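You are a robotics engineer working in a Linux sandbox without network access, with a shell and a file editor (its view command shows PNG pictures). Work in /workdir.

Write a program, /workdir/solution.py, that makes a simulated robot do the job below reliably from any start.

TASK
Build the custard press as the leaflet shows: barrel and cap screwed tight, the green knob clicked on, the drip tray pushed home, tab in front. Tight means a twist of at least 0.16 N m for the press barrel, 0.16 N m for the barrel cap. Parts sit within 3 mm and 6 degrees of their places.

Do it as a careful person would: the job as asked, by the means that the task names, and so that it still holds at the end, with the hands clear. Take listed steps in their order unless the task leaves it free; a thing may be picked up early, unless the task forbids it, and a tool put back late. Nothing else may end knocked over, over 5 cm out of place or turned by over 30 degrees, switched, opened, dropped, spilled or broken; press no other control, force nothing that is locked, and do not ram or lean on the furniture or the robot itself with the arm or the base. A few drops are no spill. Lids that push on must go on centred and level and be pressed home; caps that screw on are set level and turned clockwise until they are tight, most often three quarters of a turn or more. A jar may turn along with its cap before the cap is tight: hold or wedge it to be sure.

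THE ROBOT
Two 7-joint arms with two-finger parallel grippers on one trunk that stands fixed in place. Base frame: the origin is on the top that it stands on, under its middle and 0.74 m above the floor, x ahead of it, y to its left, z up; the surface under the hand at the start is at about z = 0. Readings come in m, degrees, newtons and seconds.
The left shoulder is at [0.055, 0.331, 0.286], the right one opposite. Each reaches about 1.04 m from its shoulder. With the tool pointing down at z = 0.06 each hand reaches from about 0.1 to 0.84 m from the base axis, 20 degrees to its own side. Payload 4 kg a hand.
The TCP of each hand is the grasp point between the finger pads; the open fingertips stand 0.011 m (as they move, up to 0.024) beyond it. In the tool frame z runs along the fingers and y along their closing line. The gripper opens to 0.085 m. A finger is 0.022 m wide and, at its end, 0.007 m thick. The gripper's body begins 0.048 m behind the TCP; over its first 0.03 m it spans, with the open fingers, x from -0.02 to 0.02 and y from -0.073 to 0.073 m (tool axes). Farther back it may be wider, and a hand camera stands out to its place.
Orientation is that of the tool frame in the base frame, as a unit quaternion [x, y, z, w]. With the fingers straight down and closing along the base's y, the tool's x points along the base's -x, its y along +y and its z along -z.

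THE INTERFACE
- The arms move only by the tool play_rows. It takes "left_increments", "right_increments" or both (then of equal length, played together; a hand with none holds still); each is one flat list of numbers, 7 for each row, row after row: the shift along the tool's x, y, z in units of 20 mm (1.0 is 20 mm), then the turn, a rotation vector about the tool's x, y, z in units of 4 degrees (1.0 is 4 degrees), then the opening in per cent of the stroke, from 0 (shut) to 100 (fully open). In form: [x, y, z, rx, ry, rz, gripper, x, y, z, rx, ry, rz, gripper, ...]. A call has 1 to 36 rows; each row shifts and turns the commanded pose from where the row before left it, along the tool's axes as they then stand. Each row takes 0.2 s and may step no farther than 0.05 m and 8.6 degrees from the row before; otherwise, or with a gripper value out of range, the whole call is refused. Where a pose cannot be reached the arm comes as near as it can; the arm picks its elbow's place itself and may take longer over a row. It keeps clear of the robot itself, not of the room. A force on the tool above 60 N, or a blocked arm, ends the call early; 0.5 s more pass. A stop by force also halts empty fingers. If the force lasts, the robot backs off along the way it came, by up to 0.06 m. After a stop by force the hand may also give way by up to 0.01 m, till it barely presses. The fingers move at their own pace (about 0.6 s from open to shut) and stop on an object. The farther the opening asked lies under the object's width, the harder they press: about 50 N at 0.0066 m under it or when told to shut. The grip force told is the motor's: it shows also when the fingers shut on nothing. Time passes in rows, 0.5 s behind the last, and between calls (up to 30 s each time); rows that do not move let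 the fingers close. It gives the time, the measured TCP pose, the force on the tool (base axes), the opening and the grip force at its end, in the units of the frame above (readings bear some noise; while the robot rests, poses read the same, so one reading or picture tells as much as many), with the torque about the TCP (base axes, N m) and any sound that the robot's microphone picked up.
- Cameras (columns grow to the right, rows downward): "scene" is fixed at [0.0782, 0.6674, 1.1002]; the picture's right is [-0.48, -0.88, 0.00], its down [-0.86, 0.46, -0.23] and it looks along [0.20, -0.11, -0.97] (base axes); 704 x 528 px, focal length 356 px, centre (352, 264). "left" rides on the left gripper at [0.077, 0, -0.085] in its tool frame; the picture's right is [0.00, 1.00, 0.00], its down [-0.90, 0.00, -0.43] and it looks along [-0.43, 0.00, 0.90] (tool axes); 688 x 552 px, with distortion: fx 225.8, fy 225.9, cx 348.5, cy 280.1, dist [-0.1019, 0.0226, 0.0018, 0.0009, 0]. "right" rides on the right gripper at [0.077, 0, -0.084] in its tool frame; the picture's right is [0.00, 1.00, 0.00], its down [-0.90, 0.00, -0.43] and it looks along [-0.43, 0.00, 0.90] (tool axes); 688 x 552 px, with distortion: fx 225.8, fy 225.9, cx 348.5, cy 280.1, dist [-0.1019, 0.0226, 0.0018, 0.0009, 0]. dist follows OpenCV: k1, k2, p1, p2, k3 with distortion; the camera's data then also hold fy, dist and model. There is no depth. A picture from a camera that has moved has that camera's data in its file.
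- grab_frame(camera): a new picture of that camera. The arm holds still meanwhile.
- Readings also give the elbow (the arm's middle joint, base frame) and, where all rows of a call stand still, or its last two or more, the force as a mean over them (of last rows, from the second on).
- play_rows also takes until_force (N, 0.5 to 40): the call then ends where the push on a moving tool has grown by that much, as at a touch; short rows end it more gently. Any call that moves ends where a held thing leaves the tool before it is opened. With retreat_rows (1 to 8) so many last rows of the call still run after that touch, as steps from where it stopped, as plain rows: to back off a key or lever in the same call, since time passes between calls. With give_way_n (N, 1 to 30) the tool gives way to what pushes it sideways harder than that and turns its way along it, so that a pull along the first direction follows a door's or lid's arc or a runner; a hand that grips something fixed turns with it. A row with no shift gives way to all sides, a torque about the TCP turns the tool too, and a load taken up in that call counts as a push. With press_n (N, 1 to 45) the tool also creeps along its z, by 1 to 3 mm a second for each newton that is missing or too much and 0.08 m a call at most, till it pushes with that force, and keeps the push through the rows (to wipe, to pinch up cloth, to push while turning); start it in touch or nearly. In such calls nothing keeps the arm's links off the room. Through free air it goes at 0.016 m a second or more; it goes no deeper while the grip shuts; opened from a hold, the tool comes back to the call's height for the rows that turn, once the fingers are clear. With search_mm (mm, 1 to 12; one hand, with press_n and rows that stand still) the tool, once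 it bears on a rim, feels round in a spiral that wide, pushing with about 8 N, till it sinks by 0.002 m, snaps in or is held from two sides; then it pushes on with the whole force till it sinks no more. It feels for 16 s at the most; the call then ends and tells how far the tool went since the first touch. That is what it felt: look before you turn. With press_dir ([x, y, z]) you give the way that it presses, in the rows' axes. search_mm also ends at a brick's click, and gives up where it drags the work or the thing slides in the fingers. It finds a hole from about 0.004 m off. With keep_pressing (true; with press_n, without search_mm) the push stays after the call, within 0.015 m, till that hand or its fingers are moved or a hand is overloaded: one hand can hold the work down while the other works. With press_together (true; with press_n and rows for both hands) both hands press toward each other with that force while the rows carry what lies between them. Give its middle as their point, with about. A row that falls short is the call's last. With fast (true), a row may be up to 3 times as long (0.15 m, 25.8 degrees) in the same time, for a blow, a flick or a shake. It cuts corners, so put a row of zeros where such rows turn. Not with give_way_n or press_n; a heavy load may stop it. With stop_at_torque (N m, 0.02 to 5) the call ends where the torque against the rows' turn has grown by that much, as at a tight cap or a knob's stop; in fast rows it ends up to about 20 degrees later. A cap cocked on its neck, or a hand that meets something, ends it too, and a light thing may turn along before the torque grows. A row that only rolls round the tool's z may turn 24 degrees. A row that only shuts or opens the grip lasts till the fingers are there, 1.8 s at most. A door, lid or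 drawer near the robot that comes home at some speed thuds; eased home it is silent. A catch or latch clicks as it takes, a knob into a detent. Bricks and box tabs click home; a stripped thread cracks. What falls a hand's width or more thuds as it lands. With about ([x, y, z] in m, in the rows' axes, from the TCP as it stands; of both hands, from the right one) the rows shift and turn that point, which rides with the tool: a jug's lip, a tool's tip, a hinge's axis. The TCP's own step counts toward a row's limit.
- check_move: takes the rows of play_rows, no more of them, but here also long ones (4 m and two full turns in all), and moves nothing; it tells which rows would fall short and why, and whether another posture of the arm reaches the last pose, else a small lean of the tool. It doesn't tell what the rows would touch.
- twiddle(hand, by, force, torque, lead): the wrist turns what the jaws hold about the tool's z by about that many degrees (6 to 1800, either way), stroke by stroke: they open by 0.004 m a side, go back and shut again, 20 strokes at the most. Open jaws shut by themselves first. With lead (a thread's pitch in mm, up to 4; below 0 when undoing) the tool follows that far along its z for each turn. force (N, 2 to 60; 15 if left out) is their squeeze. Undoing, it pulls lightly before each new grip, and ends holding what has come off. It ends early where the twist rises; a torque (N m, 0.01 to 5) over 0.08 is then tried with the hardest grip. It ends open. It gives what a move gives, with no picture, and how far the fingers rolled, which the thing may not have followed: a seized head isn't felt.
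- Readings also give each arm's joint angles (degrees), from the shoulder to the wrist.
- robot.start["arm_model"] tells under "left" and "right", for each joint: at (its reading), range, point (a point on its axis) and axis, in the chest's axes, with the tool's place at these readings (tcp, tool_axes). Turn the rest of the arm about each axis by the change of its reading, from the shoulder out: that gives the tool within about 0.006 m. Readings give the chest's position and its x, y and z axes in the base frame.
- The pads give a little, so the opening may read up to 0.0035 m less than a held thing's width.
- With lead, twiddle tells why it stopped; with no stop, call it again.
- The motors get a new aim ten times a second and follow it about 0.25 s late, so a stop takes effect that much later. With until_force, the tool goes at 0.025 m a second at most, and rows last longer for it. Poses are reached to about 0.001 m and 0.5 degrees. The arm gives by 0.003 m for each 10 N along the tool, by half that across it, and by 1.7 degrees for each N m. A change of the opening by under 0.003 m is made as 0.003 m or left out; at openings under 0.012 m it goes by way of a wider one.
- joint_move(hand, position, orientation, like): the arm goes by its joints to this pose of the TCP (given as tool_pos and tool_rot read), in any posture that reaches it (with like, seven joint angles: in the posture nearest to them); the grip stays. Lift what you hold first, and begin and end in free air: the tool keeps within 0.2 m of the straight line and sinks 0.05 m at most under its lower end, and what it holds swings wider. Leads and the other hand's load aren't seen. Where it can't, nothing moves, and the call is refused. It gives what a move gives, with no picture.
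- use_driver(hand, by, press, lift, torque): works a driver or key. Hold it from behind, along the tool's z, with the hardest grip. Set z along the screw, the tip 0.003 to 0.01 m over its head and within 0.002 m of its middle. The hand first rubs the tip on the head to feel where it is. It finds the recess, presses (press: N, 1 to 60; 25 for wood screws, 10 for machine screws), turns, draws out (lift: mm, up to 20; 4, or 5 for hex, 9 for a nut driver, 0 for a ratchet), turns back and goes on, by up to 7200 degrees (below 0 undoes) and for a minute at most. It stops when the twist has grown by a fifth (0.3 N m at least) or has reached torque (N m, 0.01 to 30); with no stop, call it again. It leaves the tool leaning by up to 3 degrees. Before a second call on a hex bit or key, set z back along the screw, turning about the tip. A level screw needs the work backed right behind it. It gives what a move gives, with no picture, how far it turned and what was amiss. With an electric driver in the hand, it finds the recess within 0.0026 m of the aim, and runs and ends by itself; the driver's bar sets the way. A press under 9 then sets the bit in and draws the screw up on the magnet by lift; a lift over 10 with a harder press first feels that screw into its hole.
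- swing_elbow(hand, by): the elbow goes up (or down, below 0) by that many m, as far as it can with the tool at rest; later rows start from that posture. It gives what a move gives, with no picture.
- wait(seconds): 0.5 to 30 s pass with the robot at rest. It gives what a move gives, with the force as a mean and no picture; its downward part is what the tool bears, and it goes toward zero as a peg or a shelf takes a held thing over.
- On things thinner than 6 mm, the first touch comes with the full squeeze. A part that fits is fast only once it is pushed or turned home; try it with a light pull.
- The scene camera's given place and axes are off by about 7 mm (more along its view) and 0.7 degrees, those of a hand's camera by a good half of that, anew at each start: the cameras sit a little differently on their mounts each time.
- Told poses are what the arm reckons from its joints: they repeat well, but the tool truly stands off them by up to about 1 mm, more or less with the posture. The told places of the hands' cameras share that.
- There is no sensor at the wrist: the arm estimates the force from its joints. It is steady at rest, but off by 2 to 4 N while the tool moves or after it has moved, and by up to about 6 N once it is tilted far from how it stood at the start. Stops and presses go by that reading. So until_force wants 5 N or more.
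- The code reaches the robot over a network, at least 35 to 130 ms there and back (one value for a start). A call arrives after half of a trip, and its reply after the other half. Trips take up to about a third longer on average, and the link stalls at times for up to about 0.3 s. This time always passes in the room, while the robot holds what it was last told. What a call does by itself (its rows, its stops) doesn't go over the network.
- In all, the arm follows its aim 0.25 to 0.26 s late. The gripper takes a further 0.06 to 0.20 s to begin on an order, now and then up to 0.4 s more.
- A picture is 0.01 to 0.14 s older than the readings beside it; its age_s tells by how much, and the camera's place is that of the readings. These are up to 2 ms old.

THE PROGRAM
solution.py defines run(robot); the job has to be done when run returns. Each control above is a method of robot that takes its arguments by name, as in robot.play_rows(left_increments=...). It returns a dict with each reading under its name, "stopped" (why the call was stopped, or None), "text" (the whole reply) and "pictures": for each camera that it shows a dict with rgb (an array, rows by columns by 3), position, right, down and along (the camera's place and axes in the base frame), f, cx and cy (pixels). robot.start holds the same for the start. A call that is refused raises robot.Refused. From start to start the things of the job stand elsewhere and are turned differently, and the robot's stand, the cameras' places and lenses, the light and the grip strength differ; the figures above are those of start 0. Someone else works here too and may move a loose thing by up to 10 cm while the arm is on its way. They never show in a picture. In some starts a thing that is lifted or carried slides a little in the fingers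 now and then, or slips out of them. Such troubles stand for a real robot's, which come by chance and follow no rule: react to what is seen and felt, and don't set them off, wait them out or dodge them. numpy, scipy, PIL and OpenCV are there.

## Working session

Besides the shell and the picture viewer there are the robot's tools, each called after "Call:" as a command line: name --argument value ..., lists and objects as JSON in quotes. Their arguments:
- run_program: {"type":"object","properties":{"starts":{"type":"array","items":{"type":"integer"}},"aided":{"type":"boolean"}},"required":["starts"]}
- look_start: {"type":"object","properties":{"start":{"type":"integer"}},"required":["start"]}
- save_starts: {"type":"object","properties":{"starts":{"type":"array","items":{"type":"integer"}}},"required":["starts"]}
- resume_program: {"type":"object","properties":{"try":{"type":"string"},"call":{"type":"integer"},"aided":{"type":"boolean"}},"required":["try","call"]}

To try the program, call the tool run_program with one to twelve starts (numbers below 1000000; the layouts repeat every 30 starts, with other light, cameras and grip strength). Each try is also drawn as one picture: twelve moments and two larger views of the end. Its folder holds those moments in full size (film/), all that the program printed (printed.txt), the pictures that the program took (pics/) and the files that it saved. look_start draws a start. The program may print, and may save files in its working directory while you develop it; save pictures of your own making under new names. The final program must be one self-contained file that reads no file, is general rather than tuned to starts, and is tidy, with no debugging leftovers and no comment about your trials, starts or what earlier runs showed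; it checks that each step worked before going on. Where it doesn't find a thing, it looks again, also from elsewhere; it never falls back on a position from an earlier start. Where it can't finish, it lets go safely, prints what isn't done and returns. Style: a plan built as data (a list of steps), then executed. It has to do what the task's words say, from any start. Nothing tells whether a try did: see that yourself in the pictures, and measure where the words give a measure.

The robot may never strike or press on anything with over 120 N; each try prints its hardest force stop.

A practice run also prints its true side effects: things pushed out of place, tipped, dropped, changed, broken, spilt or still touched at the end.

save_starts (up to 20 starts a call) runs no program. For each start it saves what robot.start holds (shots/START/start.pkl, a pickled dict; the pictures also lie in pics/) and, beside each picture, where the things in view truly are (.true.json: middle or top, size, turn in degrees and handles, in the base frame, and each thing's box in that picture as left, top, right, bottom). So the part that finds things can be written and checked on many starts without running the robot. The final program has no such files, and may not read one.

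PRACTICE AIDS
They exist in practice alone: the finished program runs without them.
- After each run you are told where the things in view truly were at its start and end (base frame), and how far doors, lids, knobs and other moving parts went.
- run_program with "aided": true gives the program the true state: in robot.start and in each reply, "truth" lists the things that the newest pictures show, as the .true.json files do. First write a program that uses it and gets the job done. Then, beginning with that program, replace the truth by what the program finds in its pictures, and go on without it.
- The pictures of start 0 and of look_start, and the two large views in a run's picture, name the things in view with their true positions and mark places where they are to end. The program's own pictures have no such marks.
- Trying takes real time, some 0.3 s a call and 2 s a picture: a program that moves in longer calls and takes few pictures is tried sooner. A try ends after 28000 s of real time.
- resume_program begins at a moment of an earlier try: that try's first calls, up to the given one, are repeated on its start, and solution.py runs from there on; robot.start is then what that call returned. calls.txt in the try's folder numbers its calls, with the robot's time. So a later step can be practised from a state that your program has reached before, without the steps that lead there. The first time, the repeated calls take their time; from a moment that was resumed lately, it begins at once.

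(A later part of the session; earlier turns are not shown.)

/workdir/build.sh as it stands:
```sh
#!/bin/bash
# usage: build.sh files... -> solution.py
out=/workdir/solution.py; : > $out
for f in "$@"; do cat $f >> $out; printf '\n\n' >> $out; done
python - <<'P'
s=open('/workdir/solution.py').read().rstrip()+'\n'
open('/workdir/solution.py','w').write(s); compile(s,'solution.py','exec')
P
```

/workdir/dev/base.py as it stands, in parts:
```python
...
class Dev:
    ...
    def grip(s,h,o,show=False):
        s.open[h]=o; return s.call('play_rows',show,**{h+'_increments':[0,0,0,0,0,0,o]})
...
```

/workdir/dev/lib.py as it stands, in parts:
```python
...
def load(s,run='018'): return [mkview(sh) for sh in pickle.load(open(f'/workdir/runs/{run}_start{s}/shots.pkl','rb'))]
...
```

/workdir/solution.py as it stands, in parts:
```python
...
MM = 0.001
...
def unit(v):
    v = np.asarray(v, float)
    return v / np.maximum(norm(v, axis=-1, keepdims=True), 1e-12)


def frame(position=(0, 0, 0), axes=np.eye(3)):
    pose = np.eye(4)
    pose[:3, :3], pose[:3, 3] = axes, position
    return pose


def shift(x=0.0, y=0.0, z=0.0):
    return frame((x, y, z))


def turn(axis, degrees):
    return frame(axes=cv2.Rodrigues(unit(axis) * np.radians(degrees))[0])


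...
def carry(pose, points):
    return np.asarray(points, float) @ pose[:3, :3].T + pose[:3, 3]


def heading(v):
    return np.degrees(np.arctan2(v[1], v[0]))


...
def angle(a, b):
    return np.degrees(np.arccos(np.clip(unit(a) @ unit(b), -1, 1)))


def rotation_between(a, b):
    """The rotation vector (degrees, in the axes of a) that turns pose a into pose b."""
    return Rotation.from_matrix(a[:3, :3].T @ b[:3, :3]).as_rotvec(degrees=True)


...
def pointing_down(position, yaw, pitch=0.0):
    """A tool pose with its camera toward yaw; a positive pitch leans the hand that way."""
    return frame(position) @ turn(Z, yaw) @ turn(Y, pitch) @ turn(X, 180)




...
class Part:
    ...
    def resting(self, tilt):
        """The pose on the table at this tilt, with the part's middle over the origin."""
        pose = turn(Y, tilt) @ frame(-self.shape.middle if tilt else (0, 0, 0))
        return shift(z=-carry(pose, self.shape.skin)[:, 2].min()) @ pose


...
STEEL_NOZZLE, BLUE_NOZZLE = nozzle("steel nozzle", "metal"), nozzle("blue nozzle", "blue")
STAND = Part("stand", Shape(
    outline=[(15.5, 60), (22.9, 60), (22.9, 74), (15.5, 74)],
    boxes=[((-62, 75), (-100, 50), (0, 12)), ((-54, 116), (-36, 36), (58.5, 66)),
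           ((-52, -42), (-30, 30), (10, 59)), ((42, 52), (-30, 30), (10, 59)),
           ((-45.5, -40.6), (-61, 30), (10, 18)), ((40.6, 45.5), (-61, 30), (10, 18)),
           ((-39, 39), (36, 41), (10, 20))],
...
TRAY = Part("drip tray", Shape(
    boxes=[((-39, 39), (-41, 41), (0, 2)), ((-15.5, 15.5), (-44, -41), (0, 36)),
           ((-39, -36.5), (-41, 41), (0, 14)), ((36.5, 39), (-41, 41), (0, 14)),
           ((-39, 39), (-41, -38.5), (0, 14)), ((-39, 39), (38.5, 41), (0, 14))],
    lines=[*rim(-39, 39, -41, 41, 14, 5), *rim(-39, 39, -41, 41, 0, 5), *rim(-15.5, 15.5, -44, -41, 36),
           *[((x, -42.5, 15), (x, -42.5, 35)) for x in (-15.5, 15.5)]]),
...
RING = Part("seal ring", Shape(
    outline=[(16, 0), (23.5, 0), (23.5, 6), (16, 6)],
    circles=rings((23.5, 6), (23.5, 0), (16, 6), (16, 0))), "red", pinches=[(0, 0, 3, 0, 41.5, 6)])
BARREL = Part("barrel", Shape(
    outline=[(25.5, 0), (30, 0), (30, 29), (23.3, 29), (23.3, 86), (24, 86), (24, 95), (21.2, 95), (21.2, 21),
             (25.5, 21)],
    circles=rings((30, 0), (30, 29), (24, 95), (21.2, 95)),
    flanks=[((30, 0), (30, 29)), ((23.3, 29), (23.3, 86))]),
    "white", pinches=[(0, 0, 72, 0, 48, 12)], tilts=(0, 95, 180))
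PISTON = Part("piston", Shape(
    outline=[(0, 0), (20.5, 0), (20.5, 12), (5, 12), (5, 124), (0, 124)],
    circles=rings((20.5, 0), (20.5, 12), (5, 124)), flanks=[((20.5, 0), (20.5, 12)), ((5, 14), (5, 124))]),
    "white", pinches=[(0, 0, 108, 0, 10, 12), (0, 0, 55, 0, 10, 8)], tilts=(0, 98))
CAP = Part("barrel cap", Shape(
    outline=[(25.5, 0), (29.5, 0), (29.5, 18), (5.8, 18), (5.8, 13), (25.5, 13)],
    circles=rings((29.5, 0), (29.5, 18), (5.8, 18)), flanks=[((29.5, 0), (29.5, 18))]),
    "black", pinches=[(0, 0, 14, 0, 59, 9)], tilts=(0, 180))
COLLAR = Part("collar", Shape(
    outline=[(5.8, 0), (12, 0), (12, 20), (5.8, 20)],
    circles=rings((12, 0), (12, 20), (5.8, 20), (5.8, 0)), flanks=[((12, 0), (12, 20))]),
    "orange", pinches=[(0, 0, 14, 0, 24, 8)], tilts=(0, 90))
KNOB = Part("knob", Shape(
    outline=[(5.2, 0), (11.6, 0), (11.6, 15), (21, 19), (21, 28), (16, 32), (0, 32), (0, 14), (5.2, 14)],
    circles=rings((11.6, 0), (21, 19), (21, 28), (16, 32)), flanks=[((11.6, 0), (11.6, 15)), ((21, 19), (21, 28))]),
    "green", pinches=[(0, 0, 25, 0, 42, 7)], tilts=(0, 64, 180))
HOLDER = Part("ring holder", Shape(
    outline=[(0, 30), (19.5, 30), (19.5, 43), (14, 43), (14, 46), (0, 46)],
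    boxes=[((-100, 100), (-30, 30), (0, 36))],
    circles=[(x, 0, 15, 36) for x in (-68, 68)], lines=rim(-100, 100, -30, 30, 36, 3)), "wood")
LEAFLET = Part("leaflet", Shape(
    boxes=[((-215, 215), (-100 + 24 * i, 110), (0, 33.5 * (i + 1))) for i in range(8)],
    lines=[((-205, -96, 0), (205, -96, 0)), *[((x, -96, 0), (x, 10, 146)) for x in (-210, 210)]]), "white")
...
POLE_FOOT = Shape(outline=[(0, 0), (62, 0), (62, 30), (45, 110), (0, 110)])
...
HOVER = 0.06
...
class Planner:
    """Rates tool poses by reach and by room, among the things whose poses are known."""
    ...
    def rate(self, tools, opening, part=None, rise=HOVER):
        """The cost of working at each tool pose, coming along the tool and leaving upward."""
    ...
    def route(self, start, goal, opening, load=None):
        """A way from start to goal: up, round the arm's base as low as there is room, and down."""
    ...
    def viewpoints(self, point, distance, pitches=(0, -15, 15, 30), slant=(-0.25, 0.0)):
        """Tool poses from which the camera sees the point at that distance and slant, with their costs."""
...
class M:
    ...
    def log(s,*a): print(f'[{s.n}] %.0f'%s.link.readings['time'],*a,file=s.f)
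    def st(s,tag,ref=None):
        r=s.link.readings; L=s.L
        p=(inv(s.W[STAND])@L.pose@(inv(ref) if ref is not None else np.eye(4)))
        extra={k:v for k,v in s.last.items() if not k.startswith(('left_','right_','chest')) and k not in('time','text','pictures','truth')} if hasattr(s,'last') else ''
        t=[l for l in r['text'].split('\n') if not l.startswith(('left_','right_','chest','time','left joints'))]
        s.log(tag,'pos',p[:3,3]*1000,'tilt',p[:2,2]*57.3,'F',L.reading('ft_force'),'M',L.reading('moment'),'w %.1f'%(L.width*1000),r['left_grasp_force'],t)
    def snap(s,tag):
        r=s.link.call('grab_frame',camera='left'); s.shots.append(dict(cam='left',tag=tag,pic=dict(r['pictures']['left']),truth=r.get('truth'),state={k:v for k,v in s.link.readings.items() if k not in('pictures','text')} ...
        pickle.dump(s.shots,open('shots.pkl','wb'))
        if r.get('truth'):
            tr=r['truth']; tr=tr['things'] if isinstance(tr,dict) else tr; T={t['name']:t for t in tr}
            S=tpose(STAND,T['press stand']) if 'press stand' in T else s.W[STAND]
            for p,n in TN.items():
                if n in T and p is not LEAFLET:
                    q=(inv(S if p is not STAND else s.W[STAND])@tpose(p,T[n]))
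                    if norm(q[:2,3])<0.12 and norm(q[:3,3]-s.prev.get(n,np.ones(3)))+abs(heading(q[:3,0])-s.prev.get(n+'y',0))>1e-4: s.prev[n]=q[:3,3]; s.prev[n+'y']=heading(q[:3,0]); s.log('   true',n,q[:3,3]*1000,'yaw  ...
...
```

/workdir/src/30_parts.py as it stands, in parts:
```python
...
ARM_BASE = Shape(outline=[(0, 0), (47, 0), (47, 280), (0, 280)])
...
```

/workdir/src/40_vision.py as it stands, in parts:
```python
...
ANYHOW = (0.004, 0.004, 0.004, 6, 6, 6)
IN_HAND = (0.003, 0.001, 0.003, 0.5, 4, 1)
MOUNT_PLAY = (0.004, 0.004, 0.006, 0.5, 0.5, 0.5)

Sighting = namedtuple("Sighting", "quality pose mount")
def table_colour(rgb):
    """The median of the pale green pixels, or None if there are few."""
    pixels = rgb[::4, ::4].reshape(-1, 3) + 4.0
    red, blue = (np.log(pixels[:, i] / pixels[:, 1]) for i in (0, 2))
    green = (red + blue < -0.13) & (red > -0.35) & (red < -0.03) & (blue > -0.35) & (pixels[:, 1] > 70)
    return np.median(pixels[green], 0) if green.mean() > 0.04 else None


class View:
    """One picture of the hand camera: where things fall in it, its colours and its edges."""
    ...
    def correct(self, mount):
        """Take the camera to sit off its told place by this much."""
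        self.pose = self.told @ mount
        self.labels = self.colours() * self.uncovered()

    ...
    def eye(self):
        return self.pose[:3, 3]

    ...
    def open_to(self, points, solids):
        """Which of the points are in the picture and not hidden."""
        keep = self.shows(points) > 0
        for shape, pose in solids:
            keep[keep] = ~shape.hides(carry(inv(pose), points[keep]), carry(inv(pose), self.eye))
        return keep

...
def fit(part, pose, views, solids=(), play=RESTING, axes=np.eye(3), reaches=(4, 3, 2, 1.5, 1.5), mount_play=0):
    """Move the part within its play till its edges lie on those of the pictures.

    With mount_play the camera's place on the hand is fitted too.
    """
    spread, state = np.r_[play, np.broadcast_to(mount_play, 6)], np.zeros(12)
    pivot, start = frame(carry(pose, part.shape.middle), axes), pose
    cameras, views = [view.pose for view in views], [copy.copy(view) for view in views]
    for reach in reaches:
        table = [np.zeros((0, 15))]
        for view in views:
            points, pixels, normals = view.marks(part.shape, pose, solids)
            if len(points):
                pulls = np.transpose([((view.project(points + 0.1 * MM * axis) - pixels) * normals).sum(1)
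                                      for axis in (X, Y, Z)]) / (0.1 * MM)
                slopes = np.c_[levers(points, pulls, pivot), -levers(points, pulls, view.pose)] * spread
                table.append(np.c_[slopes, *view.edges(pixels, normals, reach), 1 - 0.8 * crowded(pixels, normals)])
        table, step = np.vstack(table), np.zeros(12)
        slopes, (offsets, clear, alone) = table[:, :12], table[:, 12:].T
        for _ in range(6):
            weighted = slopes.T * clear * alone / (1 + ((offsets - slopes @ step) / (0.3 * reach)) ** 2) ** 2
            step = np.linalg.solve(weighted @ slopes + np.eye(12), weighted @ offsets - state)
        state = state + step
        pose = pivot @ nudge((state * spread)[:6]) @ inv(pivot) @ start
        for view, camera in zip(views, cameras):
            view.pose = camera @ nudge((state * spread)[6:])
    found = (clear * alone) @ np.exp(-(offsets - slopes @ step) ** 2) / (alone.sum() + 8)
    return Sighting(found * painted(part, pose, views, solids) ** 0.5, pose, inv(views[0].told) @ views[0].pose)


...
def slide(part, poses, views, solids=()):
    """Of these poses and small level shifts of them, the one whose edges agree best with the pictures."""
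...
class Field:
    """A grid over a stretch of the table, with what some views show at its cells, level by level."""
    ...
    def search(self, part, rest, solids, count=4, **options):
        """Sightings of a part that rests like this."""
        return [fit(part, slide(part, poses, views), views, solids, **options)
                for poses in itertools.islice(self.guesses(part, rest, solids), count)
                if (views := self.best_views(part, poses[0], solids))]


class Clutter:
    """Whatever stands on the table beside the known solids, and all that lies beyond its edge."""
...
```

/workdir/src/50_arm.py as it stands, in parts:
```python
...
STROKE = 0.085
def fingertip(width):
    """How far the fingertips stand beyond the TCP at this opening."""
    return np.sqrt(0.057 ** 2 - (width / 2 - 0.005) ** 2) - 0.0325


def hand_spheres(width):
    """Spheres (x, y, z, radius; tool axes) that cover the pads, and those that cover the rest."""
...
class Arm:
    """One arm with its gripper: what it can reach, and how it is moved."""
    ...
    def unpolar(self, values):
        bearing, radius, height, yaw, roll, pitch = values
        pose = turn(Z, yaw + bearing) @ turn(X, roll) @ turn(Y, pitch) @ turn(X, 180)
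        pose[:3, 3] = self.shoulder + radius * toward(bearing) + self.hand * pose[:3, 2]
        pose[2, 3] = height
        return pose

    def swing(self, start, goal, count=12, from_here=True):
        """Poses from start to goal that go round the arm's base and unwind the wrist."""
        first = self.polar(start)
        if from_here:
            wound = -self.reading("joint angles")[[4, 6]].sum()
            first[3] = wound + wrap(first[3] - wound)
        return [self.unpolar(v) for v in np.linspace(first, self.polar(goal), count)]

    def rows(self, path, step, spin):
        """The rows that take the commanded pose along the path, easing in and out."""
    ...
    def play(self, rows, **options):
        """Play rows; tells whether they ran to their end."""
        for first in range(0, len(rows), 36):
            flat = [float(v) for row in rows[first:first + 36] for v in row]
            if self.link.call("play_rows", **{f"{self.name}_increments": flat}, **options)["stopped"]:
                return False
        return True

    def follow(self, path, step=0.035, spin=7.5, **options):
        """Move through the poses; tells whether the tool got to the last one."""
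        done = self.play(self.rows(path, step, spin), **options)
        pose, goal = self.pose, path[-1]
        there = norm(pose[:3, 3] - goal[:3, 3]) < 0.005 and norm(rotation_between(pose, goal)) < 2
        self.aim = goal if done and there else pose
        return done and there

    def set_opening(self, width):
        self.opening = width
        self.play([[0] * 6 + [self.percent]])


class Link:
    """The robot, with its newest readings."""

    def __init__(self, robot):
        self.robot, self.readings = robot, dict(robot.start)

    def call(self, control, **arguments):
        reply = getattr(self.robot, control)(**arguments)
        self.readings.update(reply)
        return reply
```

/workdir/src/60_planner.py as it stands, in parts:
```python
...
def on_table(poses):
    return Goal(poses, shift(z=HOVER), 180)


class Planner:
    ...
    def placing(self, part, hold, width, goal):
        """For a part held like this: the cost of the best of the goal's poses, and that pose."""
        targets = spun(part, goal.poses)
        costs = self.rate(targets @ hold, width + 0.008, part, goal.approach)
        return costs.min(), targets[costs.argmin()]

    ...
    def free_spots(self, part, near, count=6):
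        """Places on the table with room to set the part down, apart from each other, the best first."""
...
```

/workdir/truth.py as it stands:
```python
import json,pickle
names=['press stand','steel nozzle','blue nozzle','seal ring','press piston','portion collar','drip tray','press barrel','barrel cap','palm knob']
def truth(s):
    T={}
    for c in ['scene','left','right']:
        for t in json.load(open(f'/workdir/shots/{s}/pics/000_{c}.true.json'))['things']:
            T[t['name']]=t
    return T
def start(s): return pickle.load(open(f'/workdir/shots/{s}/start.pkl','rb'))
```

```bash
cd /workdir && python - <<'E'
p='/workdir/src/50_arm.py'; s=open(p).read()
i=s.index('    def set_opening')
s=s[:i]+'''    def set_opening(self, width):
        self.opening = width
        self.play([[0] * 6 + [self.percent]])

    def press(self, force, rows, **options):
        """Push straight down with this force for so many rows."""
        down = [float(v) for v in -self.aim[2, :3]]
        self.play([[0] * 6 + [self.percent]] * rows, press_n=force, press_dir=down, **options)
        self.aim = self.pose

    def twiddle(self, **options):
        """Turn what the jaws hold; tells why it stopped."""
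        stopped = self.link.call("twiddle", hand=self.name, **options)["stopped"]
        self.aim, self.opening = self.pose, self.width
        return stopped or ""


class Link:
    """The robot, with its newest readings and the sounds that it has heard."""

    def __init__(self, robot):
        self.robot, self.readings, self.heard = robot, dict(robot.start), ""

    def call(self, control, **arguments):
        reply = getattr(self.robot, control)(**arguments)
        self.readings.update(reply)
        self.heard += " ".join(re.findall(r"heard:(.*)", reply["text"]))
        return reply
'''
open(p,'w').write(s)
E
cat > src/70_worker.py <<'E'
# ----------------------------------------------------------------------------
# The worker: the left arm with its camera, and what it knows of the table
# ----------------------------------------------------------------------------

# Arm poses (see Arm.polar) from which the camera takes in all that the arm can reach.
SURVEY = ([(bearing, 0.22, 0.31, 0, 0, -12) for bearing in (90, 58, 26, -6, -38, -70)]
          + [(bearing, 0.3, 0.31, -90, 0, 0) for bearing in (-35, 5, 45, 85)])
TABLE_AREA = (-0.1, -0.4), (0.82, 1.08)
RIGHT_ARM_PARKING = (45, 0.19, 0.5, -60, 0, 0), (145, 0.19, 0.5, -90, 0, 0)

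SURE, FAIR = 0.5, 0.33
RING_GRIP = 0.0408
RING_SQUASH = np.diag([1.06, 0.88, 1, 1])


class Trouble(Exception):
    """Something did not go as it should; the step is worth another attempt."""


def best(sightings):
    return max(sightings, key=lambda sighting: sighting.quality, default=Sighting(0, None, None))


def apart(part, a, b):
    """How far two poses of a part are from each other: the distance, and the angle that matters."""
    turned = angle(a[:3, 2], b[:3, 2]) if part.round else norm(rotation_between(a, b))
    return norm(carry(a, part.shape.middle) - carry(b, part.shape.middle)), turned


class Worker:
    """Moves, looks and keeps track of the things."""

    def __init__(self, robot):
        self.link = Link(robot)
        self.arm = Arm(self.link, "left")
        self.poses, self.seated, self.lost = {}, {}, {}
        self.planner = Planner(self.arm, self.poses)
        self.mount, self.table = np.eye(4), np.array([139.0, 161.0, 142.0])
        self.load = None

    # Moving

    def move(self, path, **options):
        if not self.arm.follow(path, **options):
            raise Trouble(self.link.readings["stopped"] or "the arm fell short")

    def go(self, goal):
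        """Travel to a tool pose; an empty hand passes above all that may stand in its way."""
        far = norm(goal[:3, 3] - self.arm.aim[:3, 3]) > 0.05
        opening = max(self.arm.opening, self.arm.width)
        self.move(self.planner.route(self.arm.aim, goal, opening, self.load, 0.17 if far and not self.load else 0))

    def feel(self, goal, step=0.002, force=6):
        """Move till the tool is at the goal or touches something; tells whether it got there."""
        there = self.arm.follow([goal], step=step, until_force=force)
        self.mind_load()
        return there

    def mind_load(self):
        if "left the tool" in (self.link.readings["stopped"] or ""):
            raise Trouble("the part slipped out of the fingers")

    def settle(self, goal):
        """Take out what error a move has left."""
        for _ in range(3):
            error = inv(self.arm.pose) @ goal
            if norm(error[:3, 3]) > 0.25 * MM or norm(rotation_between(np.eye(4), error)) > 0.15:
                self.move([self.arm.aim @ error], step=0.005)

    def park_other_arm(self):
        other = Arm(self.link, "right")
        other.opening = 0.0
        raised, (turned, parked) = shift(z=0.1) @ other.aim, map(other.unpolar, RIGHT_ARM_PARKING)
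        if not other.follow([raised, *other.swing(raised, turned), *other.swing(turned, parked, from_here=False)]):
            raise Trouble("the right arm did not get out of the way")

    # Looking

    def look(self):
        picture = self.link.call("grab_frame", camera="left")["pictures"]["left"]
        if (colour := table_colour(picture["rgb"])) is not None:
            self.table = colour
        return View(picture, self.arm.pose, self.arm.width, self.table, self.mount)

    def survey(self):
        views = []
        for values in SURVEY:
            self.go(self.arm.unpolar(values))
            views.append(self.look())
        return views

    def observe(self, point, part, count=2, distance=0.22):
        """Pictures of the part that is thought to be at this point, from different sides."""
        if not self.load:
            self.arm.opening = STROKE
        tools, costs, eyes = self.planner.viewpoints(point, distance, max(self.arm.opening, self.arm.width), self.load, [part])
        if not len(tools):
            raise Trouble(f"there is no place to see the {part.name} from")
        views = []
        for _ in range(count):
            chosen = np.argmin(costs + 0.4 * norm(tools[:, :3, 0] - self.arm.aim[:3, 0], axis=1)
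                               + norm(tools[:, :3, 3] - self.arm.aim[:3, 3], axis=1))
            self.go(tools[chosen])
            views.append(self.look())
            costs = costs + 3 * np.exp(-(norm(eyes - eyes[chosen], axis=1) / 0.11) ** 2)
            costs = costs + 0.3 * (count > 2) * (1 + tools[:, :3, 0] @ tools[chosen, :3, 0]) ** 2
        return views

    def solids(self, *skip):
        """All that may hide or bear a part."""
        solids = self.planner.solids(*skip) + [(ARM_BASE, frame(self.arm.shoulder * [1, side, 0])) for side in (1, -1)]
        if self.load and self.load[0] not in skip:
            solids.append((self.load[0].shape, self.arm.pose @ self.load[1]))
        return solids + [(POLE_FOOT, np.eye(4))]

    def note(self, part, pose):
        self.poses[part] = pose
        if part is STAND:
            self.poses.update({other: pose @ seat for other, seat in self.seated.items()})

    def riders(self, part):
        """The part, with what moves along with it."""
        return [part, *self.seated] if part is STAND else [part, RING] if part is HOLDER else [part]

    def confirm(self, part, views):
        """Whether the part is where it was, within a centimetre; its pose is brought up to date."""
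        pose, solids = self.poses[part], self.solids(part)
        sighting = fit(part, pose, views, solids)
        if sighting.quality < SURE:
            sighting = best([sighting, fit(part, slide(part, [pose], views, solids), views, solids)])
        if sighting.quality >= FAIR:
            self.note(part, sighting.pose)
        return sighting.quality >= FAIR

    def sightings(self, part, field):
        """Sightings of a part on the table or, failing that, on top of something; the best first."""
        solids, found = self.solids(*self.riders(part)), []
        for heights in ([0.043, 0] if part is RING else [0], [0.013, 0.035, 0.066] if part.pinches else []):
            if best(found).quality < SURE:
                for height, tilt in itertools.product(heights, part.tilts):
                    found += [sighting._replace(quality=sighting.quality * (0.95 if tilt or height else 1))
                              for sighting in field.search(part, shift(z=height) @ part.resting(tilt), solids)]
        return sorted(found, key=lambda sighting: -sighting.quality)

    def locate(self, part, views, point, hints=()):
        """Search the pictures for the part, round the point and at the hinted poses; tells whether it is there."""
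        sighting = best(self.sightings(part, Field(views, point[:2] - 0.18, point[:2] + 0.18)))
        if part.pinches:
            for pose in [*hints] + [sighting.pose] * (sighting.quality > 0):
                askew = fit(part, pose, views, self.solids(part), ANYHOW, reaches=(6, 4, 3, 2, 1.5, 1.5))
                if askew.quality > sighting.quality + 0.1:
                    sighting = askew
        if sighting.quality >= FAIR:
            self.note(part, sighting.pose)
        return sighting.quality >= FAIR

    def review(self, views, point, *skip):
        """Follow the things round the point that have been moved since they were last seen."""
        for part in list(self.poses):
            points = carry(self.poses[part], part.paint)
            if part in (*skip, *self.seated, LEAFLET) or norm((points - point)[:, :2], axis=1).min() > 0.15:
                continue
            clear = [view for view in views if view.open_to(points, self.solids(*self.riders(part))).mean() > 0.8]
            if clear and not self.confirm(part, clear):
                self.locate(part, views, points.mean(0))

    def leads(self, part, first):
        """Points where the part may be: those at hand, then those that a new survey suggests."""
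        yield from first
        if not self.load:
            for sighting in self.sightings(part, Field(self.survey(), *TABLE_AREA))[:5]:
                yield carry(sighting.pose, part.shape.middle)

    def find(self, part, points=None, hints=()):
        """Look at the part from close by, wherever it now is."""
        if points is None:
            points = [carry(self.poses[part], part.shape.middle) if part in self.poses else self.lost[part]]
        for point in self.leads(part, points):
            views = self.observe(point, part, distance=0.3 if part is STAND else 0.22)
            self.review(views, point, part)
            if self.locate(part, views, point, hints):
                return
        raise Trouble(f"the {part.name} is nowhere in sight")

    def take_stock(self):
        """Survey the table, fit the camera's mount on the stand, and find everything."""
        self.poses.clear()
        self.planner.clutter = None
        views = self.survey()
        field = Field(views, *TABLE_AREA)
        stand = best(fit(STAND, sighting.pose, views, reaches=(6, 4, 3, 2, 1.5), mount_play=MOUNT_PLAY)
                     for sighting in field.search(STAND, np.eye(4), self.solids(), count=3))
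        if stand.quality < FAIR:
            raise Trouble("the stand is nowhere in sight")
        field = self.calibrate(stand, views)
        for part in (LEAFLET, HOLDER):
            seen = [sighting.pose for sighting in self.sightings(part, field) if sighting.quality >= FAIR]
            if seen:
                self.note(part, min(seen, key=lambda pose: norm(pose[:3, 3] - stand.pose[:3, 3])))
        self.planner.clutter = Clutter(field, self.solids())
        close = self.observe(carry(stand.pose, STAND.shape.middle), STAND, count=4)
        if not self.locate(STAND, close, stand.pose[:3, 3]):
            raise Trouble("the stand is not where it was")
        moved = apart(STAND, stand.pose, self.poses[STAND])[0] > 0.004
        field = self.calibrate(fit(STAND, self.poses[STAND], close + views * (not moved), mount_play=MOUNT_PLAY), views)
        for part in (RING, BLUE_NOZZLE, KNOB, CAP, COLLAR, TRAY, BARREL, PISTON, STEEL_NOZZLE):
            sightings = self.sightings(part, field)
            if best(sightings).quality >= SURE:
                self.note(part, sightings[0].pose)
            else:
                self.find(part, [carry(sighting.pose, part.shape.middle) for sighting in sightings[:5]])
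        self.planner.clutter = Clutter(field, self.solids())

    def calibrate(self, stand, views):
        """Adopt a sighting of the stand with its camera mount; gives the survey as it then looks."""
        self.mount = stand.mount
        self.note(STAND, stand.pose)
        for view in views:
            view.correct(self.mount)
        return Field(views, *TABLE_AREA)


class Assembler(Worker):
    """Picks parts up and fits them."""

    # Holding

    def grasp(self, part, transfer):
        """Come down round the part, looking on the way, and close the fingers on it."""
        hold = inv(self.poses[part]) @ transfer.pick
        self.arm.opening = transfer.grip.opening
        self.go(transfer.pick @ shift(z=-HOVER))
        view = self.look()
        if not self.confirm(part, [view]):
            raise Trouble(f"the {part.name} is no longer where it was")
        self.review([view], transfer.pick[:3, 3], part)
        pick = self.poses[part] @ hold
        if not np.isfinite(self.planner.rate(pick[None], self.arm.opening, part)[0]):
            self.planner.failed.append(pick)
            raise Trouble(f"there is no room to take the {part.name} this way")
        self.move([pick @ shift(z=-HOVER)], step=0.005)
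        if not self.feel(pick, step=0.005, force=9):
            self.planner.failed.append(pick)
            raise Trouble(f"the hand met something on its way to the {part.name}")
        if not self.confirm(part, [self.look()]):
            raise Trouble(f"the {part.name} is not between the fingers")
        self.settle(self.poses[part] @ hold)
        held = inv(self.arm.pose) @ self.poses[part]
        self.arm.set_opening(RING_GRIP if part is RING else 0.0)
        if abs(self.arm.width - transfer.grip.width) > 0.005:
            self.planner.failed.append(pick)
            raise Trouble(f"the fingers did not close on the {part.name}")
        self.load, self.origin = (part, held), self.poses.pop(part)

    def pick(self, part, transfer):
        self.grasp(part, transfer)
        self.move([shift(z=0.03) @ self.arm.aim], step=0.005)
        self.inspect(self.look())

    def inspect(self, view):
        """See how the load now sits in the fingers."""
        part, held = self.load
        squash = inv(held) @ RING_SQUASH @ held if part is RING else np.eye(4)
        squash[:3, 3] = 0

        def sight(start, play, reaches):
            return fit(part, view.tool @ start @ squash, [view], play=play, axes=view.tool[:3, :3], reaches=reaches)

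        sighting = sight(held, AS_GRIPPED, (4, 3, 2, 1.5))
        slid = sight(held, IN_HAND, (6, 4, 3, 2, 1.5))
        if slid.quality < SURE:
            slid = best([slid] + [sight(shift(x, 0, z) @ turn(Y, pitch) @ held, IN_HAND, (8, 5, 3, 2, 1.5))
                                  for x, z, pitch in itertools.product((-0.006, 0, 0.006), (0, 0.007), (-14, 0, 14))])
        distance, turned = apart(part, sighting.pose, slid.pose)
        if slid.quality > sighting.quality + 0.08 or slid.quality > sighting.quality and (distance > 1.5 * MM or turned > 2.5):
            sighting = slid
        if sighting.quality < 0.25:
            raise Trouble(f"the {part.name} is not in the fingers")
        self.load = part, inv(view.tool) @ sighting.pose @ inv(squash)

    def tool_for(self, pose):
        """The tool pose that puts the load at this pose."""
        return pose @ inv(self.load[1])

    def release(self):
        if self.load:
            part, held = self.load
            self.load, self.poses[part] = None, self.arm.pose @ held
            self.arm.set_opening(min(STROKE, self.arm.width + 0.013))
            self.move([self.arm.aim @ shift(z=-HOVER)], step=0.012)

    def set_down(self, poses):
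        """Put the load on the table, at the handiest of these poses."""
        part, held = self.load
        cost, target = self.planner.placing(part, inv(held), self.arm.width, on_table(poses))
        if not np.isfinite(cost):
            raise Trouble(f"there is no place to put the {part.name} down")
        self.go(self.tool_for(shift(z=0.03) @ target))
        self.inspect(self.look())
        self.move([self.tool_for(shift(z=0.008) @ target)], step=0.005)
        self.feel(self.tool_for(shift(z=0 if part is RING else -0.003) @ target), step=0.001)
        self.release()
        self.poses[part] = target

    # Fitting. A step's points are in the stand's frame.

    def place(self, point):
        return self.poses[STAND] @ frame(np.multiply(point, MM))

    def goal(self, step):
        first, last = self.place(step.way[0]), self.place(step.way[-1])
        return Goal([last], frame(first[:3, 3] - last[:3, 3]), step.steepest)

    def fetch(self, step):
        """Take the part in a grip that it can be fitted with, by way of a free spot if need be."""
        for _ in range(4):
            direct = self.planner.transfer(step.part, self.poses[step.part], self.goal(step))
            stopover = None if direct and (direct.cost < 9 or step.part is RING) else self.planner.stopover(step.part, self.goal(step))
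            if direct and not (stopover and stopover.cost + 3 < direct.cost):
                return self.pick(step.part, direct)
            if not stopover:
                break
            self.pick(step.part, stopover)
            self.set_down([stopover.target])
            self.find(step.part)
        raise Trouble(f"there is no way to take the {step.part.name}")

    def line_up(self, step):
        """Bring the load to the start of its way in, by sight of both; gives its turn there."""
        for _ in range(4):
            part, held = self.load
            cost, target = self.planner.placing(part, inv(held), self.arm.width, self.goal(step))
            if not np.isfinite(cost):
                raise Trouble(f"the {part.name} cannot be fitted in this grip")
            spin = inv(self.place(step.way[-1])) @ target
            self.go(self.tool_for(self.place(step.way[0]) @ spin))
            for point in step.way[:2]:
                tool = self.tool_for(self.place(point) @ spin)
                if point != step.way[0]:
                    self.move([shift(z=0.012) @ tool, tool], step=0.005)
                view = self.look()
                self.inspect(view)
                if not self.confirm(STAND, [view]):
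                    self.move([shift(z=0.03) @ self.arm.aim], step=0.01)
                    self.find(STAND)
                    break
                distance, turned = apart(part, view.tool @ self.load[1], self.place(point) @ spin)
                if turned > 4 or distance > (0.012 if point == step.way[0] else 0.003):
                    break
            else:
                self.settle(self.tool_for(self.place(step.way[1]) @ spin))
                return spin
        raise Trouble(f"the {step.part.name} does not come to lie in line")

    def insert(self, step):
        """Take the load along its way in. A rigid round part that bears on a rim feels round for the hole."""
        spin = self.line_up(step)
        end = self.place(step.way[-1])
        for point in step.way[2:]:
            if not self.feel(self.tool_for(self.place(point) @ spin)):
                break
        for attempt in range(3):
            left = end[:3, 3] - (self.arm.pose @ self.load[1])[:3, 3]
            if norm(left) < 0.006:
                return
            if attempt == 2 or step.part in (TRAY, RING):
                break
            self.arm.press(8, 5, search_mm=4)
            self.mind_load()
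            left = end[2, 3] - (self.arm.pose @ self.load[1])[2, 3]
            if left < -0.006:
                self.feel(shift(z=left) @ self.arm.aim)
        self.move([self.tool_for(self.place(point) @ spin) for point in step.way[-2::-1]], step=0.005)
        raise Trouble(f"the {step.part.name} does not go in")

    def let_go(self, step):
        self.release()

    def push_home(self, step):
        """Push the tray back by its tab with the shut fingers."""
        self.release()
        pads, forward = hand_spheres(0.0)[0], self.poses[STAND][:3, 1]
        tab = self.place(step.seat) @ shift(0, -0.0438, 0.02)
        pushes = []
        for yaw, lean in itertools.product((90, 270, 0, 180), (0, 15, 30, 45)):
            tool = tab @ turn(X, lean) @ pointing_down((0, 0, 0), yaw) @ shift(z=-fingertip(0))
            centres = carry(tool, pads[:, :3]) - tab[:3, 3]
            pushes.append(frame(-forward * (centres @ forward + pads[:, 3])[centres[:, 2] < 0.018].max()) @ tool)
        back = frame(-0.032 * forward)
        costs = self.planner.rate(back @ np.array(pushes), 0.0, TRAY, frame(0.032 * forward))
        costs += 2 * (np.arange(len(pushes)) >= 8) + 0.4 * (np.arange(len(pushes)) % 4)
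        if not np.isfinite(costs.min()):
            raise Trouble("there is no room to push the tray")
        push = inv(self.poses[STAND]) @ pushes[costs.argmin()]
        self.arm.opening = 0.0
        self.go(shift(z=0.05) @ back @ self.poses[STAND] @ push)
        if not self.confirm(STAND, [self.look()]):
            raise Trouble("the stand is not where it was")
        push = self.poses[STAND] @ push
        if self.feel(back @ push, step=0.005, force=9) and self.feel(frame(-0.005 * forward) @ push, step=0.004):
            self.feel(frame(0.001 * forward) @ push, step=0.001)
        self.move([back @ push, shift(z=0.05) @ back @ push], step=0.01)

    def screw_tight(self, step):
        """Turn the part clockwise till the twist rises, and try it once more in a new grip."""
        if self.load and (angle(self.arm.pose[:3, 2], -Z) > 2 or norm(self.load[1][:2, 3]) > 0.002):
            self.release()
        if not self.load:
            pose = self.poses[step.part] = shift(z=self.poses[step.part][2, 3]) @ self.place((0, 0, 0))
            transfer = self.planner.transfer(step.part, pose, Goal([pose], shift(z=HOVER), 0))
            if not transfer:
                raise Trouble(f"there is no room to turn the {step.part.name}")
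            self.grasp(step.part, transfer)
        self.load, self.poses[step.part] = None, self.place(step.seat)
        stops = 0
        for _ in range(6):
            stopped = self.arm.twiddle(by=1200, force=30, torque=0.3, lead=2)
            stops = stops + 1 if "torque" in stopped else 0
            if stops == 2 or stopped and not stops:
                break
        self.move([self.arm.aim @ shift(z=-HOVER)], step=0.012)
        if stops < 2:
            raise Trouble(f"the {step.part.name} does not get tight")

    def click_on(self, step):
        """Press the knob till it is heard to snap: in the grip first, then from above with the shut fingers."""
        for force in (20, 34):
            if self.load and "snap" not in self.link.heard:
                self.arm.press(force, 10)
        self.release()
        if "snap" not in self.link.heard:
            top = self.place(step.seat) @ shift(z=0.034)
            tools = np.array([top @ pointing_down((0, 0, fingertip(0)), yaw) for yaw in range(0, 360, 30)])
            tool = tools[self.planner.rate(tools, 0.0, KNOB).argmin()]
            self.arm.opening = 0.0
            self.go(shift(z=0.03) @ tool)
            self.feel(shift(z=-0.004) @ tool)
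            self.arm.press(45, 15)
            self.move([shift(z=HOVER) @ self.arm.aim], step=0.012)
        if "snap" not in self.link.heard:
            raise Trouble("the knob did not click")

    def check(self, step):
        """See from two sides that the part sits in its place."""
        part = step.part
        views = self.observe(carry(self.place(step.seat), part.shape.middle), part, distance=0.2)
        if not self.confirm(STAND, views):
            self.find(STAND)
        seat = self.place(step.seat)
        sighting = fit(part, seat, views, self.solids(part), ANYHOW, reaches=(6, 4, 3, 2, 1.5, 1.5))
        distance, turned = apart(part, seat, sighting.pose)
        if sighting.quality < FAIR or distance > step.slack * MM or turned > 5:
            raise Trouble(f"the {part.name} is not in its place")
        self.seated[part], self.poses[part] = frame(np.multiply(step.seat, MM)), seat

    def assemble(self, step):
        """One attempt at a step, from whatever state an earlier attempt has left."""
        part = step.part
        self.seated.pop(part, None)
        self.find(part, hints=[self.place(step.seat), self.place(step.way[-1])])
        distance, turned = apart(part, self.poses[part], self.place(step.seat))
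        reach = norm(np.subtract(step.way[-1], step.seat)) * MM + 0.005
        if step.finish is Assembler.let_go or distance > reach or turned > 5:
            self.link.heard = ""
            self.fetch(step)
            self.insert(step)
        step.finish(self, step)
        self.check(step)

    def recover(self):
        """After trouble: back off, and put down what is still held."""
        self.arm.aim = self.arm.pose
        if self.load:
            part = self.load[0]
            try:
                self.arm.follow([shift(z=0.03) @ self.arm.aim], step=0.005)
                self.inspect(self.look())
                spots = [frame(spot) for spot in self.planner.free_spots(part, self.arm.aim[:3, 3])]
                self.set_down([self.origin] + spots * (part is not RING))
                return
            except Trouble:
                self.load, self.lost[part] = None, self.arm.pose[:3, 3] * [1, 1, 0]
                self.poses.pop(part, None)
        self.arm.set_opening(min(STROKE, self.arm.width + 0.013))
        self.arm.follow([self.arm.aim @ shift(z=-HOVER)], step=0.012)

    def withdraw(self):
        """Leave with the hand open, high above the table and away from the press."""
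        self.arm.opening = STROKE
        poses = [self.arm.unpolar((bearing, 0.25, 0.38, 0, 0, 0)) for bearing in (-40, 85)]
        centre = self.poses.get(STAND, np.eye(4))[:3, 3]
        self.go(max(poses, key=lambda pose: norm(pose[:3, 3] - centre)))
E
cat > src/80_plan.py <<'E'
# ----------------------------------------------------------------------------
# The plan, in the leaflet's order
# ----------------------------------------------------------------------------

# Points are those of a part's underside, in mm in the stand's frame: from the neck's axis on the
# table, x toward the spare hole and y toward the back. A part is lined up by sight at the first two
# points of its way and feels along the rest. Steepest is the most that the hand may lean at that,
# and slack is how far from its seat the part may be seen to end.
Step = namedtuple("Step", "text part way seat finish steepest slack", defaults=(Assembler.let_go, 25, 3))


def down(x, entry, end):
    return [(x, 0, entry + 30), (x, 0, entry + 5), (x, 0, end)]


PLAN = [
    Step("drip tray pushed home", TRAY, [(0, -80, 48), (0, -80, 25), (0, -60, 15), (0, -50, 13), (0, -25, 13)],
         (0, -5, 11.5), Assembler.push_home, steepest=45, slack=2),
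    Step("steel nozzle in the neck", STEEL_NOZZLE, down(0, 74, 51.5), (0, 0, 49), steepest=65),
    Step("blue nozzle in the spare hole", BLUE_NOZZLE, down(86, 66, 43.5), (86, 0, 41), steepest=65),
    Step("seal ring on the nozzle", RING, down(0, 85, 85.7), (0, 0, 82), steepest=35, slack=1.5),
    Step("barrel screwed tight", BARREL, down(0, 88, 70.5), (0, 0, 66.5), Assembler.screw_tight),
    Step("piston in the barrel", PISTON, down(0, 161.5, 85.5), (0, 0, 88)),
    Step("cap screwed tight", CAP, down(0, 208, 155), (0, 0, 152), Assembler.screw_tight),
    Step("collar on the rod", COLLAR, down(0, 212, 167.5), (0, 0, 170)),
    Step("knob clicked on", KNOB, down(0, 212, 197), (0, 0, 198), Assembler.click_on),
]
ATTEMPTS = 6


def persist(worker, action, *arguments):
    """Try an action till it works, clearing up after each failure; tells whether it did."""
    for _ in range(ATTEMPTS):
        try:
            action(*arguments)
            return True
        except (Trouble, worker.link.robot.Refused) as trouble:
            print(f"Trouble: {trouble}.")
            worker.recover()
    return False


def run(robot):
    worker, done = Assembler(robot), []
    if persist(worker, worker.park_other_arm) and persist(worker, worker.take_stock):
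        done = list(itertools.takewhile(lambda step: persist(worker, worker.assemble, step), PLAN))
    persist(worker, worker.withdraw)
    left = [step.text for step in PLAN[len(done):]]
    print("Not done: " + "; ".join(left) + "." if left else "The custard press is built.")
E
python - <<'E'
p='/workdir/src/40_vision.py'; s=open(p).read()
s=s.replace("IN_HAND = (0.003, 0.001, 0.003, 0.5, 4, 1)\n","IN_HAND = (0.003, 0.001, 0.003, 0.5, 4, 1)\nAS_GRIPPED = (0.00005, 0.001, 0, 0, 0, 0.5)\n")
open(p,'w').write(s)
E
cat > dev/trace.py <<'E'
# dev tracing: wraps methods, logs to log.txt, dumps view meta
import os, time, pickle, functools
np.set_printoptions(precision=1, suppress=True, linewidth=200)
cv2.setNumThreads(1)
_F = open('log.txt', 'w', buffering=1); _S = dict(n=0, d=0, w=None, pics=0, last=None)
def _log(*a):
    w = _S['w']; print('[%d p%d %.0fs c%.0f]' % (_S['n'], _S['pics'], w.link.readings['time'] if w else 0, time.process_time()), ' ' * _S['d'], *a, file=_F)
def _rel(T):
    w = _S['w']; U = inv(w.poses[STAND]) @ T if STAND in w.poses else T
    return '%s tilt %.1f' % (U[:3, 3] * 1000, angle(U[:3, 2], Z))
def _ab(p, T): return '%s tilt %.1f yaw %.0f' % (T[:3, 3] * 1000, angle(T[:3, 2], Z), heading(T[:3, 0]))
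def _wrap(cls, name, after=None, before=None, quiet=False):
    f = getattr(cls, name)
    @functools.wraps(f)
    def g(self, *a, **k):
        if isinstance(self, Worker): _S['w'] = self
        tag = ' '.join(x.name if isinstance(x, Part) else x.part.name if hasattr(x, 'way') else '' for x in a).strip()
        pre = before(self, *a, **k) if before else None
        if not quiet: _log(name, tag); _S['d'] += 1
        try: r = f(self, *a, **k)
        except Trouble as e:
            if not quiet or after: _log('!!', name, e)
            raise
        finally:
            if not quiet: _S['d'] -= 1
        if after:
            t = after(self, r, pre, *a, **k)
            if t: _log(name, tag, '->', t)
        return r
    setattr(cls, name, g)
_call = Link.call
def _counted(self, control, **k):
    _S['n'] += 1; r = _call(self, control, **k)
    if control != 'grab_frame':
        t = [l for l in r['text'].split('\n') if l and not l.startswith(('left_', 'right_', 'chest', 'time', 'left joints'))]
        if t: _log('  .', control, {a: b for a, b in k.items() if 'incr' not in a and a != 'press_dir'}, t, 'F', np.array(r['left_ft_force']))
    return r
Link.call = _counted
_fit = fit
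_FITS = []
def fit(part, *a, **k):
    r = _fit(part, *a, **k); _FITS.append((part, r)); del _FITS[:-60]; return r
_meta = open('views.pkl', 'wb')
def _look(s, v, pre):
    _S['pics'] += 1
    pickle.dump(dict(n=_S['n'], pic={**s.link.readings['pictures']['left'], 'rgb': cv2.imencode('.png', v.rgb)[1]}, tool=v.tool, width=v.width, table=v.table, mount=s.mount,
                     poses={p.name: T for p, T in s.poses.items()}, seated=[p.name for p in s.seated], load=s.load and (s.load[0].name, s.load[1]), truth=s.link.readings.get('truth')), _meta); _meta.flush()
_wrap(Worker, 'look', _look, quiet=True)
for n in ('take_stock', 'survey', 'find'): _wrap(Worker, n)
for n in ('assemble', 'pick', 'set_down', 'push_home', 'screw_tight', 'click_on', 'recover'): _wrap(Assembler, n)
_wrap(Worker, 'calibrate', lambda s, r, p, st, v: 'q %.2f mount %s %s stand %s' % (st.quality, s.mount[:3, 3] * 1000, rotation_between(np.eye(4), s.mount) * 10, _ab(STAND, st.pose)), quiet=True)
_wrap(Worker, 'sightings', lambda s, r, p, part, f: ' | '.join('%.2f %s' % (x.quality, _ab(part, x.pose)) for x in r[:2]) + ' next ' + str([round(float(x.quality), 2) for x in r[2:5]]), quiet=True)
_wrap(Worker, 'locate', lambda s, r, p, part, *a: '%s %s' % (r, _ab(part, s.poses[part]) if r else ''), quiet=True)
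_wrap(Worker, 'confirm', lambda s, r, p, part, v: '%s q %.2f moved %s' % (r, max(_FITS[-1][1].quality, 0), (s.poses[part] - p)[:2, 3] * 1000) if not r or _FITS[-1][1].quality < 0.5 or norm((s.poses[part] - p)[:2, 3]) > 0.0009 else None, lambda s, part, v: s.poses[part], quiet=True)
def _insp(s, r, p, v):
    a, b = [x[1] for x in _FITS[p[1]:p[1] + 2]]; part = s.load[0]
    d = lambda T: '%s p%.1f' % ((carry(inv(v.tool) @ T, part.shape.middle) - carry(p[0], part.shape.middle)) * 1000, np.degrees(np.arctan2(*(np.cross(p[0][:3, 2], unit((inv(v.tool) @ T)[:3, 2]))[1], 1))))
    return 'tight %.2f %s free %.2f %s took %s at %s' % (a.quality, d(a.pose), b.quality, d(b.pose), d(v.tool @ s.load[1]), _rel(v.tool @ s.load[1]))
def _pre(s, v): _FITS.clear(); return s.load[1], 0
_wrap(Assembler, 'inspect', _insp, _pre, quiet=True)
_wrap(Assembler, 'grasp', lambda s, r, p, part, t: 'cost %.1f lean %.0f/%.0f w %.1f held %s' % (t.cost, angle(t.pick[:3, 2], -Z), angle(t.grip.pose[:3, 2], -Z), s.arm.width * 1000, s.load[1][:3, 3] * 1000), quiet=True)
_wrap(Assembler, 'insert', lambda s, r, p, st: _rel(s.arm.pose @ s.load[1]))
_wrap(Arm, 'press', lambda s, r, p, *a, **k: _rel(s.pose @ _S['w'].load[1]) if _S['w'].load else None, quiet=True)
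_chk = Assembler.check
def _check(s, step):
    try: _chk(s, step)
    finally: _log('check', step.part.name, 'q %.2f' % _FITS[-1][1].quality, _rel(_FITS[-1][1].pose))
Assembler.check = _check
E
./build.sh src/{10,20,30,40,50,60,70,80}*.py dev/trace.py && wc -l solution.py && python -c "import solution"; rm -f log.txt views.pkl
```

```text
1570 solution.py
```

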